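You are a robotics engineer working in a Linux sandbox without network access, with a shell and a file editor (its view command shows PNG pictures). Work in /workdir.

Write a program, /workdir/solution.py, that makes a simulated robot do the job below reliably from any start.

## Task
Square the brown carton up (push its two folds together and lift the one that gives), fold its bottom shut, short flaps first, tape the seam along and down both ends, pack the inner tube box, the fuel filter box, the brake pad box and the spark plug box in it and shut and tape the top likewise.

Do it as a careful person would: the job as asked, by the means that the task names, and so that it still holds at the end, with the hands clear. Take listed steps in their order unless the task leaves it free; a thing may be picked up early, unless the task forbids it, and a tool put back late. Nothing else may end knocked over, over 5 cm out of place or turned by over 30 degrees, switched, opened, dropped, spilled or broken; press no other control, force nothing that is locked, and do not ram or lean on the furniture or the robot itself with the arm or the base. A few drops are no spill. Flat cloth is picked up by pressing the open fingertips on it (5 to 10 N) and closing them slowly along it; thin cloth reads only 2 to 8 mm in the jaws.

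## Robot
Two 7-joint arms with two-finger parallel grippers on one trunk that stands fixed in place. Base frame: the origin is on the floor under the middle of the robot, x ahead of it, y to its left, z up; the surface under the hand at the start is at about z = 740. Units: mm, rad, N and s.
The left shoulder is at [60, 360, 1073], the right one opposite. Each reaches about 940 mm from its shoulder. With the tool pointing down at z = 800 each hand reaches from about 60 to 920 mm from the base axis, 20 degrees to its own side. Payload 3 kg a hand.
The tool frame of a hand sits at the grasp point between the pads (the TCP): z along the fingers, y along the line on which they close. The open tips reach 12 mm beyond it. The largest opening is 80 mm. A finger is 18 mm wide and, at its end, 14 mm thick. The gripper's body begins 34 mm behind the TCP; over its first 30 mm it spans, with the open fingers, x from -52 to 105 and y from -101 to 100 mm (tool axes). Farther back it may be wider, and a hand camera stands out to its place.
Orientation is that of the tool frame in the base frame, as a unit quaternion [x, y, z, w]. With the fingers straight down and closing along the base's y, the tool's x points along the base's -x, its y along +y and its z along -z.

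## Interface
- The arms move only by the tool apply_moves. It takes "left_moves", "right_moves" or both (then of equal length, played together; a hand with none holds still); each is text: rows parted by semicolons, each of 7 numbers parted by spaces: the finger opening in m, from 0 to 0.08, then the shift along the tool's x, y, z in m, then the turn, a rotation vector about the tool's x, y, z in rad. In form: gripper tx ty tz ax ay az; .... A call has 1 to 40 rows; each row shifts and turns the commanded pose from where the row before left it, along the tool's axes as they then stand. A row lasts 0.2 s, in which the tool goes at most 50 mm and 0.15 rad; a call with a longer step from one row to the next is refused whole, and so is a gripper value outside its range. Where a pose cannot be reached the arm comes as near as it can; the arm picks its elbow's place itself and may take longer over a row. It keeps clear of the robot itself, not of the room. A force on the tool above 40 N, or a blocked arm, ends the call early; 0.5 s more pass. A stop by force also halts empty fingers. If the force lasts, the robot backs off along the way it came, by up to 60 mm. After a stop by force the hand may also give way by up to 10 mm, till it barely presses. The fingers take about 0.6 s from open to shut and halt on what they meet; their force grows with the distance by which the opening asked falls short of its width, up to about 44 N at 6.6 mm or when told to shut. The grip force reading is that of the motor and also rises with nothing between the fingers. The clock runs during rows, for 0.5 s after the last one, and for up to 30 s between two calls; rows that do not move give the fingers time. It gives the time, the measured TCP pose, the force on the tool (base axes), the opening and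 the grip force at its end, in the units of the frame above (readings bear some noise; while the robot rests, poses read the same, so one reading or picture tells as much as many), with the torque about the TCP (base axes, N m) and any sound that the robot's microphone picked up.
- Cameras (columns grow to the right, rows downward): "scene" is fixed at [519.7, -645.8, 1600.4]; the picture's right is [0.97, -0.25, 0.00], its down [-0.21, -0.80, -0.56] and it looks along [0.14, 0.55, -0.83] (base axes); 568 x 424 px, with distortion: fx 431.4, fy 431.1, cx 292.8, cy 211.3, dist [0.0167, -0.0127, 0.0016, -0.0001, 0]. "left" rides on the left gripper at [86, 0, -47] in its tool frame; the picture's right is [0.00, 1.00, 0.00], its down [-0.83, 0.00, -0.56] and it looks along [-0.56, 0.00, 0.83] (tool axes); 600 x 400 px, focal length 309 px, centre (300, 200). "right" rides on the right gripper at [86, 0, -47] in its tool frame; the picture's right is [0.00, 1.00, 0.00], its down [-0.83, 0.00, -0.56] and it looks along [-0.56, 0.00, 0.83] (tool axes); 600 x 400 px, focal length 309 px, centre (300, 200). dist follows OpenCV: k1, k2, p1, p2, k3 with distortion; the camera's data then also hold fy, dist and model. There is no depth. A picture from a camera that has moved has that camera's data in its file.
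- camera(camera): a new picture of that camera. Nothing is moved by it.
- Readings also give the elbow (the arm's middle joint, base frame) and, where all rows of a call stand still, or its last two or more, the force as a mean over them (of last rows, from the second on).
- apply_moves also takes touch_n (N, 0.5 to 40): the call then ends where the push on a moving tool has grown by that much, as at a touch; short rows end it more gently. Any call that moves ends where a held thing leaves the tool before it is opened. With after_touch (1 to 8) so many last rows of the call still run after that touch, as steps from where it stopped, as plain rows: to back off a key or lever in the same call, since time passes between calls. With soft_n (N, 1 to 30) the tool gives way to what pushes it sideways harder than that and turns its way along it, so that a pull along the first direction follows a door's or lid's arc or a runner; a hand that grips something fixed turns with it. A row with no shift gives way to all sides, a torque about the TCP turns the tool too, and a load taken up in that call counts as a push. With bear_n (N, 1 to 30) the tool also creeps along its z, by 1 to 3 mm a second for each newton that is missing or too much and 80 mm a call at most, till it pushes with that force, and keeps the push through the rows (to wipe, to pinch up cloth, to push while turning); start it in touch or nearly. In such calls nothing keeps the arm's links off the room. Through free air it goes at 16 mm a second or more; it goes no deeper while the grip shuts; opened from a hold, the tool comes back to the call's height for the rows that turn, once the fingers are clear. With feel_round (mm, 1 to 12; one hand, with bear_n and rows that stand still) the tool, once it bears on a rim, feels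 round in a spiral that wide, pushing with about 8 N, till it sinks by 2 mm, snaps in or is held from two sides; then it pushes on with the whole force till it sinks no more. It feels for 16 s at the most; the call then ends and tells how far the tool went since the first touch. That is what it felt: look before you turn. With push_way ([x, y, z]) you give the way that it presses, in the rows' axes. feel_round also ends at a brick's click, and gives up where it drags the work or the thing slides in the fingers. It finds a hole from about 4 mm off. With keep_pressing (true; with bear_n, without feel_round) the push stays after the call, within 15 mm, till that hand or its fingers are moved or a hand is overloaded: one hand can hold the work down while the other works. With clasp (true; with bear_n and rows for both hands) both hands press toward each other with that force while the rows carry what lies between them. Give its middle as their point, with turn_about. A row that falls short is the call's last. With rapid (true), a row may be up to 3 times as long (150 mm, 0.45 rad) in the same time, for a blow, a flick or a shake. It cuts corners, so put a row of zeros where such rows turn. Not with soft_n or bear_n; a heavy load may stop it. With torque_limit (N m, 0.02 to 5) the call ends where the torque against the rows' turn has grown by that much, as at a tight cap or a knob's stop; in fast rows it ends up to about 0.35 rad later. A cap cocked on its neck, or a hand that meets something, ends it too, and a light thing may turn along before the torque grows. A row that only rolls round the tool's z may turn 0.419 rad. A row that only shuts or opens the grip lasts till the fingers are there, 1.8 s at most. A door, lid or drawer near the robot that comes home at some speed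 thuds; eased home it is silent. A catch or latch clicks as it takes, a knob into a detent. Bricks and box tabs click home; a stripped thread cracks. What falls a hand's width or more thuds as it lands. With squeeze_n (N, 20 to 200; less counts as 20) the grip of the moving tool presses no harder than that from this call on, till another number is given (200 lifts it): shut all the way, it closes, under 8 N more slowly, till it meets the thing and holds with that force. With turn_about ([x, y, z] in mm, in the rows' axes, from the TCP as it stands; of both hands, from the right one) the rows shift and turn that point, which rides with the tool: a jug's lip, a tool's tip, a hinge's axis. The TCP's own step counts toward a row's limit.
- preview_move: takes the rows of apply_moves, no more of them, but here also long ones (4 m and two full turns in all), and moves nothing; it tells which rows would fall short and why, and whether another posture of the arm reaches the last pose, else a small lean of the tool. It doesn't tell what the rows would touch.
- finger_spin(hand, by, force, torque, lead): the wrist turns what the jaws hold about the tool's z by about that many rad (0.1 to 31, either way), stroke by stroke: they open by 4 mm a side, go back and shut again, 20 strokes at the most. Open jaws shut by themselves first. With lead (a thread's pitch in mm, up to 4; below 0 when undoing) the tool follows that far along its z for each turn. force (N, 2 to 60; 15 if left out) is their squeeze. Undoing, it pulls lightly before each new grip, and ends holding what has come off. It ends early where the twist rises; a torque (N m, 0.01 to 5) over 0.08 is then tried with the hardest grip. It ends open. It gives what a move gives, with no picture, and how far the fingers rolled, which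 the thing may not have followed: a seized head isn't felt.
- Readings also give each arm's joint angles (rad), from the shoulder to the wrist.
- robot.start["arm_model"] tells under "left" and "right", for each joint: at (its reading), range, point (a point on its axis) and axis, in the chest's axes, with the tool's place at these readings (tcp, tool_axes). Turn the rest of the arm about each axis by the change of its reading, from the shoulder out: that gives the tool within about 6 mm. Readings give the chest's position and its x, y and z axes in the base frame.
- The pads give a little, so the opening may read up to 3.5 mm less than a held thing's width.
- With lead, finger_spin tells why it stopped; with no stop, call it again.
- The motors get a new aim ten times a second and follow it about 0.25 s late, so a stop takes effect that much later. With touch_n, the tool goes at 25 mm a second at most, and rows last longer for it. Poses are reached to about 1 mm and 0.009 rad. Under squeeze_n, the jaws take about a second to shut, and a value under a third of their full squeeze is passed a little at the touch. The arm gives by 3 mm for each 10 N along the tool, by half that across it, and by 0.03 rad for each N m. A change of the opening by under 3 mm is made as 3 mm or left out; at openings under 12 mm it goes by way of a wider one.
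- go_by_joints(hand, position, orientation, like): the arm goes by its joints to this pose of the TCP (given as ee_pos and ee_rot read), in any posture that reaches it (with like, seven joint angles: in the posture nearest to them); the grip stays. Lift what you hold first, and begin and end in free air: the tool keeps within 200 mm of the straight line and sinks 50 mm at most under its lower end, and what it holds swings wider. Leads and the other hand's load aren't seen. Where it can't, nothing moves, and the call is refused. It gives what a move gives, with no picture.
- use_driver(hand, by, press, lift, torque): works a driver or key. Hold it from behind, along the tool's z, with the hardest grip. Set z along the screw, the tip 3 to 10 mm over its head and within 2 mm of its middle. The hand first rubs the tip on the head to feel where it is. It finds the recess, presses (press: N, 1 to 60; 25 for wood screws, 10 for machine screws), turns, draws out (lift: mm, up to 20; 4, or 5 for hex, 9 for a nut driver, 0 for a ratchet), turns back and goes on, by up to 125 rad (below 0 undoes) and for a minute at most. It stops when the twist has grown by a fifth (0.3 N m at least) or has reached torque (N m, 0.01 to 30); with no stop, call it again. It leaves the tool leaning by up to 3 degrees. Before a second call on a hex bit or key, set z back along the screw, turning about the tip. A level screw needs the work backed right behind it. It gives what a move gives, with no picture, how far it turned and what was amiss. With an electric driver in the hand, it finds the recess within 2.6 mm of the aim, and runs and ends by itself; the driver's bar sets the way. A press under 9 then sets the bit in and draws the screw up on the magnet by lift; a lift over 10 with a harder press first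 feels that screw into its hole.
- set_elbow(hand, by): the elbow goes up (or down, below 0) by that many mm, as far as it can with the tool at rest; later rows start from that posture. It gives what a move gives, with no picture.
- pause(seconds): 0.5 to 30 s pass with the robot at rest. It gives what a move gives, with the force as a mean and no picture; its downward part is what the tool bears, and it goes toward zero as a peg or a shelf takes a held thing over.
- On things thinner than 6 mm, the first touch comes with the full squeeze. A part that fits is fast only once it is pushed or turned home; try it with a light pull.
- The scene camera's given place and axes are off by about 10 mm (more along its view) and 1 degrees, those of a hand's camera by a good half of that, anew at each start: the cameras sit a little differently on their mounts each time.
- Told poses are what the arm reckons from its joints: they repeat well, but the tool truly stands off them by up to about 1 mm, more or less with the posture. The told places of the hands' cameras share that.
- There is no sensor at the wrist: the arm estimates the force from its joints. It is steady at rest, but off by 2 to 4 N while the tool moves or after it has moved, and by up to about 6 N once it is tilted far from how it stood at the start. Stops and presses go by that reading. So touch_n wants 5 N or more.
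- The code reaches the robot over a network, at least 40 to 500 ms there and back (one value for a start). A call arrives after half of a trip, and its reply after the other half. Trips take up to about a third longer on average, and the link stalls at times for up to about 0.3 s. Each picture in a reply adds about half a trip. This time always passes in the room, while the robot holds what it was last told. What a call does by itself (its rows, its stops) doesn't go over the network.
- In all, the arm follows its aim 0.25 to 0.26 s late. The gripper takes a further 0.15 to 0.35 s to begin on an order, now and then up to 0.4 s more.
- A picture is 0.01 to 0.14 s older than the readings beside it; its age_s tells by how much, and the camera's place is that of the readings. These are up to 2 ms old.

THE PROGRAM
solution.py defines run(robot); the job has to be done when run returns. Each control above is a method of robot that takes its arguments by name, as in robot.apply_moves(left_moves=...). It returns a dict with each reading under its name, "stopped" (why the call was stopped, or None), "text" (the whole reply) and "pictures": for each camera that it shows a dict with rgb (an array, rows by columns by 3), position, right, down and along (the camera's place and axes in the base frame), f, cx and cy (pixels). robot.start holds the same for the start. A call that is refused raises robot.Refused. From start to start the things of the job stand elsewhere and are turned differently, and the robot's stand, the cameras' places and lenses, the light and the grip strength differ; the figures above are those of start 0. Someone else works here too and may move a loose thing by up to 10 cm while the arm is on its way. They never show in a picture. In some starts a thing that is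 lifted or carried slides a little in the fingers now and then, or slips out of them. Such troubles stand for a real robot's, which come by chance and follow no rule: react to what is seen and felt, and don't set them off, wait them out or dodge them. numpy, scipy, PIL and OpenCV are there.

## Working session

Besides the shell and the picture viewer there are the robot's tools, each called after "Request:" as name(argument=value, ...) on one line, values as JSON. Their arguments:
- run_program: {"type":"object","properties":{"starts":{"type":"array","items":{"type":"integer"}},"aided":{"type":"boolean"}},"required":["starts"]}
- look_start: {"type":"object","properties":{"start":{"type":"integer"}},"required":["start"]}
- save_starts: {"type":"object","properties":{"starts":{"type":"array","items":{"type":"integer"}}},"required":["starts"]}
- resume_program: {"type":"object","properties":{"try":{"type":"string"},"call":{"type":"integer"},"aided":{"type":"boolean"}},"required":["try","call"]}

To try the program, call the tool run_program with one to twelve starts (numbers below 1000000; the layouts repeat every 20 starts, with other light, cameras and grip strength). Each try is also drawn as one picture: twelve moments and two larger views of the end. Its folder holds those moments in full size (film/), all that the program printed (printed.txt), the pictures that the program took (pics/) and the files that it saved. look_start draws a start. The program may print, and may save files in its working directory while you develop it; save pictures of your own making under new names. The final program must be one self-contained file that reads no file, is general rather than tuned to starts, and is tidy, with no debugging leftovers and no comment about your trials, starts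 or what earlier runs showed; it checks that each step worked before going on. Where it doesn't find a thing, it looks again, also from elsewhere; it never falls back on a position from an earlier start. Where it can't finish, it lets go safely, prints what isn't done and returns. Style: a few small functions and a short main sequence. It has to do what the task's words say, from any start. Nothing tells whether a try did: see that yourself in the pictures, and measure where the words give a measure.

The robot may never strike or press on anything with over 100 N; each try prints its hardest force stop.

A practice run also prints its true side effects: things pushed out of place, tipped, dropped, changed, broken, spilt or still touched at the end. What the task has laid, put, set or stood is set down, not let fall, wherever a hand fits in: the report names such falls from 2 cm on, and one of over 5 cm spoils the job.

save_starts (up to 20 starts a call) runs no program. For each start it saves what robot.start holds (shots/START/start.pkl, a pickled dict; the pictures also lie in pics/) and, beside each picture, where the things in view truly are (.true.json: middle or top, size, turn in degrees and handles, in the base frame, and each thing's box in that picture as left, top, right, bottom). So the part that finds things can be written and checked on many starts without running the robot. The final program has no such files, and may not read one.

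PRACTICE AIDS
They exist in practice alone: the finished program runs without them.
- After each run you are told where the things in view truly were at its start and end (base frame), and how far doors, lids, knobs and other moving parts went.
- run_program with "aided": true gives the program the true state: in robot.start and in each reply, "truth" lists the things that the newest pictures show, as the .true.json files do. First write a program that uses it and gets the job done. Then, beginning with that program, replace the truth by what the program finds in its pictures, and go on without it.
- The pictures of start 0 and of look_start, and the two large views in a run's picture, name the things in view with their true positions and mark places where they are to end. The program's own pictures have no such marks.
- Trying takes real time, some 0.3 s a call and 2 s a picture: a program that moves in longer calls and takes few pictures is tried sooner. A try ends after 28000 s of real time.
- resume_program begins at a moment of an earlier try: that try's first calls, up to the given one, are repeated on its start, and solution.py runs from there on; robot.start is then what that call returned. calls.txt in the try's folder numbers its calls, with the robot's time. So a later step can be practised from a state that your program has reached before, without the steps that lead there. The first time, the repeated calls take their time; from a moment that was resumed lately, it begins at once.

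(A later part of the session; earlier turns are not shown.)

View /workdir/runs/114_start311/film.png

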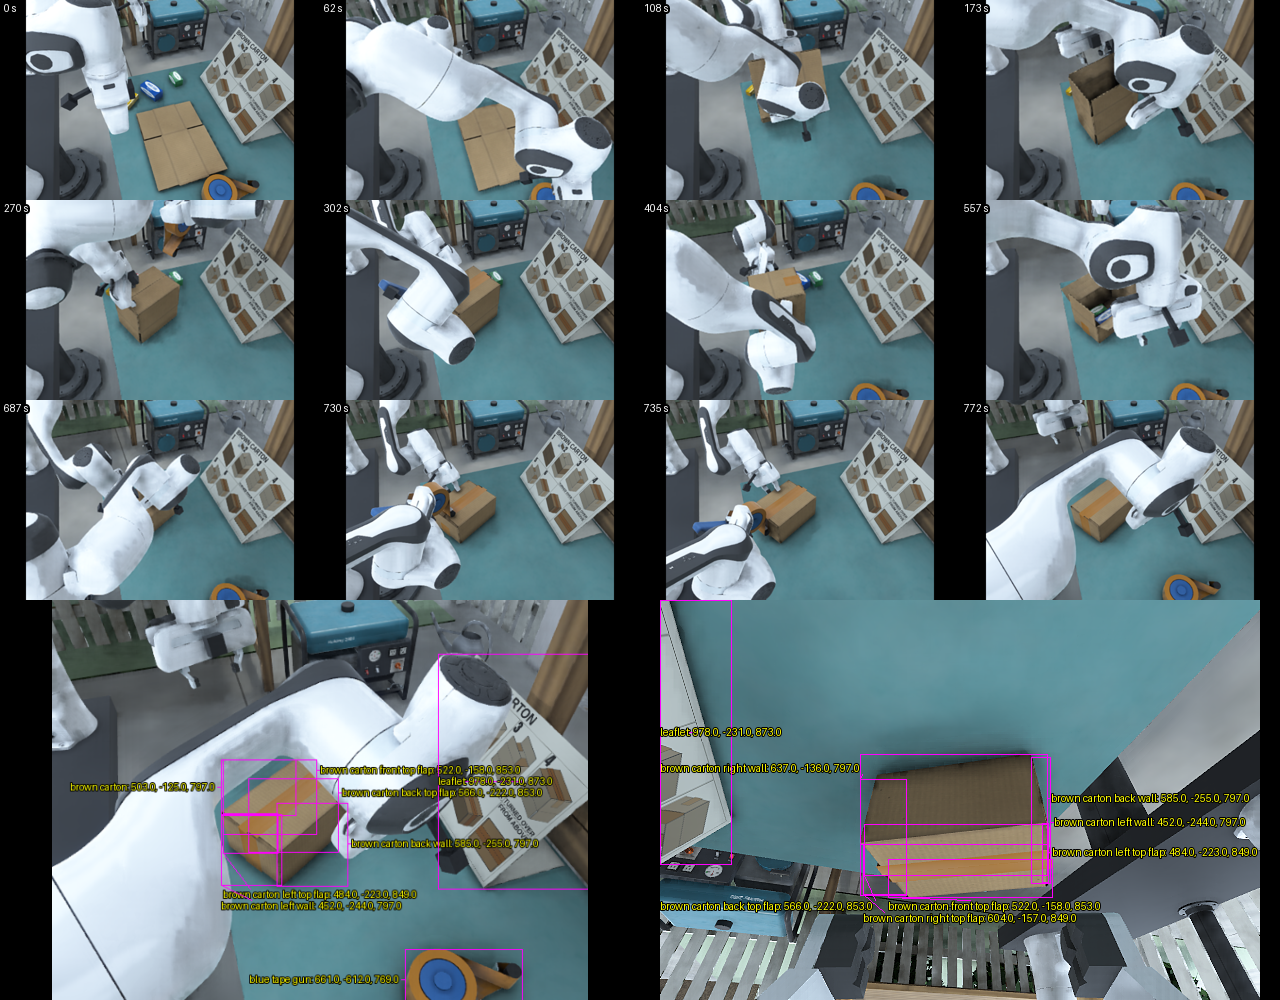

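```bash
cd /workdir; wc -l src/*.py
```

```text
  344 src/a_core.py
  117 src/b_things.py
  173 src/c_poses.py
  230 src/d_vision.py
  215 src/e_table.py
  158 src/f_carton.py
  135 src/g_take.py
  131 src/h_tape.py
   95 src/i_pack.py
   74 src/j_main.py
 1672 total
```

```bash
cd /workdir; cat src/h_tape.py; cat src/c_poses.py
```

```text
# ---------------------------------------------------------------- taping

def near_home(rig, table, way):
    """A place at the gun's home or near it at which the right hand can follow a way."""
    spots = [table.home @ turn(Z, yaw) @ shift(x) for yaw in (0, -30) for x in (0, -60, -120, -180)]
    return max(spots, key=lambda spot: min(0.15, reach(rig, 'right', *(spot @ T for T in way))))


def turn_gun_over(rig, table):
    """The gun is lifted by its handle's end, so that it hangs, and is laid down near its home the other way over."""
    gun = table.gun
    ways = [[hang_pose(-1, camera, *point) for point in GUN_UP] for camera in (X, -X)]
    way = grasp(rig, table, 'right', gun, ways, HANDLE, 20)
    if way:
        down = [hang_pose(1, -X if way is ways[0] else X, *point) for point in GUN_DOWN]
        spot = near_home(rig, table, down)
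        rig.go(20, right=[gun.frame @ T for T in way[1:]])
        rig.travel('right', [spot @ T for T in down], 0)
        rig.go(15, 0.08, right=[spot @ T for T in down[1:]])
        leave_gun(rig, table, spot)


def lay_gun_flat(rig, table):
    """The gun stands on its edge. It is carried by its roll to a place near its home and is tipped over there."""
    way = [shift(0, 70, z) @ roll_grip(tilt) for z, tilt in GUN_OVER]
    over = [near_home(rig, table, way)] @ np.array(way)
    if grasp(rig, table, 'right', table.gun, [[roll_grip(0)]], 50, 200):
        rig.travel('right', list(over), 330)
        rig.go(12, 0.08, right=over[1:-1])
        rig.grip(right=80)
        rig.go(12, right=over[-1])
        table.seek(table.gun, *HANDS)


def leave_gun(rig, table, spot):
    rig.grip(right=60)
    rig.move(right=shift(z=100) @ rig.aim['right'])
    table.gun.become(table.gun.sides[0], spot)
    table.check(table.gun, 'right')


def take_gun(rig, table):
    gun = table.gun
    for _ in range(6):
        if gun.shape in gun.sides[2:]:
            lay_gun_flat(rig, table)
        elif gun.shape is gun.sides[1]:
            turn_gun_over(rig, table)
        elif grasp(rig, table, 'right', gun, [[GUN_GRIP]], HANDLE, 200):
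            return rig.go(15, right=shift(z=80) @ rig.aim['right'])
    raise Trouble('cannot pick the tape gun up')


def put_gun_down(rig, table):
    grip = table.home @ GUN_GRIP
    rig.travel('right', [shift(z=90) @ grip, grip], 300)
    rig.go(right=shift(z=40) @ grip)
    rig.move(6, options={'touch_n': 10}, right=shift(z=1) @ grip)
    leave_gun(rig, table, table.home)


def bring_gun_home(rig, table, last):
    """The gun is laid back where it was taken from or, the last time, where it lay at first if there is room. If it has
    left the fingers, it is first found and picked up."""
    room, body = table.room(table.gun), apply(table.origin, np.vstack(gun_shape()()))
    if last and room(body) > 12 and plan_take(rig, 'right', room, table.origin, [[GUN_GRIP]], HANDLE, 12):
        table.home = table.origin
    gun, carried, lost = table.gun, rig.holds('right'), not rig.holds('right')
    for _ in range(8):
        try:
            if lost:
                rig.let_go()
                rig.jaw['right'] = 60
                table.seek(gun, *HANDS)
            if not carried:
                mm, rad = gap(gun.frame, table.home)
                if gun.shape is gun.sides[0] and mm < 25 and rad < 0.2:
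                    return
                take_gun(rig, table)
            carried = True
            put_gun_down(rig, table)
            carried = lost = False
        except Trouble as why:
            print('The tape gun: %s.' % why)
            carried = carried and rig.holds('right')
            lost = not carried
    raise Failure('cannot put the tape gun back')


def roll(rig, rim, *way, step=8):
    """The roller runs along a way of (x, z, lean). Tells whether tape was heard coming off the roll."""
    rig.go(50, right=roller_path(rim, way, step))
    if abs(rig.width('right') - HANDLE) > 4:
        raise Trouble('the gun has turned in the fingers')
    return rig.heard('rip')


def lay_tape(rig, rim, *way, step=8):
    if not roll(rig, rim, *way, step=step) or rig.heard('snap'):
        raise Trouble('the tape has not been laid in one piece')


def press_on_end(rig, rim, xs, away, first, last, lean):
    """The roller runs on an end wall from one height to another, ever nearer until the tape takes. Gives its x."""
    for x in xs:
        if roll(rig, rim, (away, first, lean), (x, first, lean), (x, last, lean)):
            return x
        roll(rig, rim, (x, last, lean), (away, last, lean), (away, first, lean))
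    raise Trouble('the tape does not take on an end of the carton')


def tape_seam(rig, table, side):
    """The gun runs up the far end, along the seam and down the near end, where its blade cuts. The left hand
    holds the flaps shut, first ahead of it and then beside it."""
    rim = rim_of(table, side)
    ways = [roller_pose(rim, *point) for point in ((135, -LEG, 6), (100, 18, 0), (0, 9, 0), (-130, 0, 54), (-112, -LEG, 54), (-125, -LEG, 38))]
    rig.travel('right', ways, HINGE[side] + 200, [side_hold(rim, 0)])
    x = press_on_end(rig, rim, (111, 106, 101), 135, -LEG, -30, 6)
    edge = apply(inv(rim) @ rig.pose('right') @ inv(GUN_GRIP), ROLLER)[0] - 17
    lay_tape(rig, rim, (x, -30, 6), (x, -2, 6), (x, 18, 4), (edge, 19, 0), (edge, 9, 0), (edge - 10, 9, 0), step=3)
    lay_tape(rig, rim, (edge - 10, 9, 0), (50, 9, 0))
    rig.go(left=step_aside(rim))
    rig.go(5, left=side_hold(rim, -8))
    lay_tape(rig, rim, (50, 9, 0), (10, 9, 0), (-90, 9, 54))
    roll(rig, rim, (-90, 9, 54), (-120, 9, 54), (-130, 0, 54), (-130, -12, 54))
    x = press_on_end(rig, rim, (-113, -108, -103), -130, -12, -34, 54)
    roll(rig, rim, (x, -34, 54), (x, -LEG, 54))
    roll(rig, rim, (x, -LEG, 54), (x, -LEG, 38))
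    roll(rig, rim, (x, -LEG, 38), (-130, 5 - LEG, 42), (-130, 25, 50), (-70, 80, 10))


# ---------------------------------------------------------------- hand poses on the carton
# `rim` is the standing carton's frame at the height of its long flaps' hinges.

# A quarter turn away from the robot: the middle's height before and after, the spot to hold, the hands' lean and slope.
FLIPS = {'stand': (108.5, 130.5, (0, 45), -58, 14), 'tip': (130.5, 108.5, (-30, 20), -58, 0), 'right': (108.5, 59, (-38, 55), -75, 14)}

# A finger's way round a flap: the flap's angle, the distance from the hinge and the finger's outward lean.
SHORT_ARC = ((-12, 58, 3), (0, 58, 3), (20, 56, 5), (40, 52, 9), (60, 48, 12), (90, 42, 15), (130, 42, 13), (90, 42, 15), (55, 48, 12))
LONG_ARC = ((-66, 92, 30), (-72, 64, 30), (-56, 58, 30), (-35, 58, 25), (-15, 58, 20), (0, 58, 20), (20, 56, 20), (40, 52, 25),
            (60, 48, 30), (75, 46, 30), (88, 46, 30))
END_ARC = ((125, 100), (125, 52), (40, 46), (22, 35), (7, 21), (2, 10), (0, 0), (0, -9))      # the y and z of end_hold


def lifted(poses, mm):
    return {h: shift(z=mm) @ T for h, T in poses.items()}


def station(spot, hand):
    """A pose beside the work spot in which the hand's camera sees all of the carton."""
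    out = SIDE[hand] * spot[:3, 1]
    return tool(spot[:3, 3] + 250 * out + 290 * Z, -Z * cos(14) - out * sin(14), out)


def drag_poses(edge, z):
    """Both hands with their fingertips on top of the flat carton."""
    return {'left': edge @ tool((0, 165, z - 3), -Z * cos(15) - Y * sin(15), Y, at=(-9, 0, 12)),
            'right': edge @ tool((0, -80, z), -Z, -Y, at=(0, 0, 12))}


def fold_poses(edge, left, right, leans=(0, 0), press=0.0):
    """Both hands with the sides of their fingers on the two folds. `edge` is the frame of the crease that rests
    on the table; the long wall rises from it to the left by the angle `left`, the short one by `right`."""
    skin = CARD * sin((left + right) / 2) - press
    folds = (0, LONG * cos(left) + skin, 5 + LONG * sin(left)), (0, -SHORT * cos(right) - skin, 6 + SHORT * sin(right))
    return {h: edge @ tool(fold, (0, -SIDE[h] * sin(lean), -cos(lean)), SIDE[h] * Y, at=(-9, 0, 8))
            for h, fold, lean in zip(HANDS, folds, leans)}


def opening_stages(edge, spot):
    """The carton opens past square, so that its creases set, on its way to the spot, and lies down there on a
    short wall. Each stage holds the arguments of fold_poses."""
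    last = spot @ shift(y=SHORT / 2 + 1)
    stages = [(between(edge, last, (1 - cos(a)) / (1 - cos(66.5))), a, a, [np.clip(0.8 * a - 12, 0, 32)] * 2, max(0, 180 * cos(a) - 165))
              for a in (6, 10, 15, 22, 30, 37, 45, 52, 60, 64, 66.5)]
    return stages + [(last, left, right, (32, lean), 0) for left, right, lean in ((60, 55, 32), (62, 36, 28), (65, 24, 20), (68, 16, 20))]


def flip_poses(flip, here, there, angle, lift, squeeze):
    """Both hands with their fingertips on the long walls, `angle` degrees into a quarter turn from here to there."""
    before, after, (x, z), lean, slope = FLIPS[flip]
    middle = between(here, there, angle / 90) @ shift(z=before * cos(angle) + after * sin(angle) + lift) @ turn(Y, angle)
    top = X * sin(lean) + Z * cos(lean)
    return {h: middle @ tool((x, s * (SHORT / 2 + CARD - squeeze), z), -s * Y * cos(slope) - top * sin(slope), top, at=(9, 0, 12))
            for h, s in SIDE.items()}


def flip_way(flip, here, there):
    return [flip_poses(flip, here, there, angle, 12, 4) for angle in range(0, 91, 10)] + [flip_poses(flip, here, there, 90, 1, 4)]


def wall_poses(frame, z, gap):
    """Both hands from above, with their fingertips `gap` away from the long walls."""
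    return {h: frame @ tool((0, s * (SHORT / 2 + CARD + gap), z), -s * Y - Z, s * Y, at=(-9, 0, 12)) for h, s in SIDE.items()}


def flap_pose(hinge, out, camera_side, angle, radius, lean, finger=0.0, aside=0):
    """A fingertip (at the tool's y = `finger`) on the outside of a flap that is folded by `angle`."""
    along, face = Z * cos(angle) - out * sin(angle), out * cos(angle) + Z * sin(angle)
    T = tool(hinge + radius * along, -Z * cos(lean) - out * sin(lean) - aside, camera_side, at=(0, finger, 5))
    return pose(face * (CARD + np.abs(face @ T[:3, :3]) @ (9, 7, 7))) @ T


def short_flap_poses(rim, *arc):
    """The left hand's inner finger on the far short flap and the right one's on the near one."""
    return {h: rim @ flap_pose(s * X * LONG / 2 - Z * CARD, s * X, s * (Y * cos(10) + X * sin(10)), *arc, finger=-47, aside=0.45 * s * Y)
            for h, s in SIDE.items()}


def long_flap_pose(rim, hand, *arc):
    s = SIDE[hand]
    return rim @ flap_pose(np.array([18 - 28 * s, s * SHORT / 2, 0]), s * Y, s * Y, *arc)


def short_hold(rim, z, y=48):
    """The left hand with a finger on each short flap, clear of the right long flap's way."""
    return rim @ tool((0, y, z), -Z, Y, at=(0, 0, 12))


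def end_hold(rim, z, y=0):
    """The left hand with a finger on each long flap, at their near end."""
    return rim @ shift(-62, y, CARD + z) @ turn(Z, -35) @ turn(Y, -25) @ tool((0, 0, 0), -Z, -X, at=(9, 0, 12))


def side_hold(rim, z):
    """The left hand with a finger on the left long flap, clear of the tape's way."""
    return rim @ shift(z=z) @ flap_pose(np.array([20, SHORT / 2, 0]), Y, -X, 90, 17, 42, finger=-47)


def step_aside(rim):
    return [end_hold(rim, 35), end_hold(rim, 70, 110), rim @ shift(y=50) @ inv(rim) @ side_hold(rim, 42), side_hold(rim, 12)]


def spread_poses(rim, angle):
    """Both hands on the insides of the long flaps, which are bent outward by `angle`."""
    lean = 15 if angle < 30 else 5
    return {h: rim @ tool((0, s * (SHORT / 2 + 58 * sin(angle)), 58 * cos(angle)), -Z * cos(lean) - s * Y * sin(lean), s * Y, at=(9, 0, 12))
            for h, s in SIDE.items()}


# Ways to hold a box by one end: the hand's tilt, and how far in from the end and down from the top it grips.
BOX_GRIPS = ((0, 25, 2), (24, 14, 7), (35, 6, 3))
# Each box's lane (its y in the carton) and the grip that suits its layer.
PACKING = {'inner tube box': (-25, 1), 'fuel filter box': (30, 2), 'brake pad box': (-25, 0), 'spark plug box': (30, 0)}


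def box_grip(box, tilt, inward, down):
    length, _, height = box.size
    return tool((inward - length / 2, 0, height - down), X * sin(tilt) - Z * cos(tilt), X)


def box_ways(grip):
    return [[turn(Z, end) @ grip] for end in (0, 180)]


def shove_pose(thing, yaw, lean):
    """The shut fingers on top of a thing. If they lean, they touch it on the side from which they come."""
    top = thing.frame @ shift(*0.3 * np.sign(lean) * thing.size[:2] * (cos(yaw), sin(yaw)), np.sort(thing.shape()[0][:, 2])[-4:].mean())
    return top @ turn(Z, yaw) @ turn(Y, lean) @ tool((0, 0, 0), -Z, X, at=(9 * np.sign(lean), 0, 12))


def put_pose(frame, x, y):
    """The hand as deep in the carton as its body, which lies across the long walls, lets it go."""
    return frame @ tool((x, y, 81), -Z, -np.sign(x) * X)


def peer_pose(frame, end):
    """A pose towards one end (1 or -1) from which the hand's camera sees all of the carton's floor."""
    return frame @ tool((28 * end, 0, 262), -end * X * sin(15) - Z * cos(15), -end * X)


# The gun is held tilted, so that its handle's end rests against the hand's camera and its weight cannot turn it.
GUN_GRIP = shift(-78.5, -26.2, 27) @ turn(Y, -17) @ tool((0, 0, 0), -Z, -X)
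ROLLER = np.array([105, -57.2, 29])
HANDLE = 22.0       # its width between the fingers
LEG = 52.0          # how far the tape runs down the ends

# The way of the handle's end (x, z, the fingers' tilt) when the gun is lifted till it hangs, and when it is laid down again.
GUN_UP = ((-171, 28, 0), (-171, 330, 25), (-171, 330, 0))
GUN_DOWN = ((55, 330, 0), (55, 330, 25), *((116 - 287 * cos(a) + 28 * sin(a), 287 * sin(a) + 28 * cos(a), a / 3) for a in (72, 55, 35, 20, 8, 0)))
# The height and the tilt of a gun that is set on its edge, tipped over and left.
GUN_OVER = ((50, 0), (8, 0), (2, 25), (1, 48), (70, 48))


def hang_pose(face, camera_side, x, z, tilt):
    return tool((x, -26.5 * face, z), X * sin(tilt) - Z * cos(tilt), camera_side)


def roll_grip(tilt):
    """The fingers on the roll of a gun that stands on its edge and is tipped to the right."""
    return shift(y=-29) @ turn(X, tilt) @ tool((0, 29, 98), -Z, -X)


def roller_pose(rim, x, z, lean):
    """The right hand with the gun's roller at (x, z) across the seam and the handle leaning towards the robot."""
    return rim @ shift(x, 0, z) @ turn(Y, -lean) @ pose(R=np.column_stack([-Z, X, -Y])) @ pose(-ROLLER) @ GUN_GRIP


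def roller_path(rim, way, step):
    """The poses in which the roller runs straight from one (x, z, lean) to the next."""
    legs = [np.linspace(a, b, int(np.abs(np.subtract(a, b) * (1, 1, 3)).max() / step) + 2)[1:] for a, b in zip(way, way[1:])]
    return [roller_pose(rim, *point) for point in np.vstack(legs)]
```

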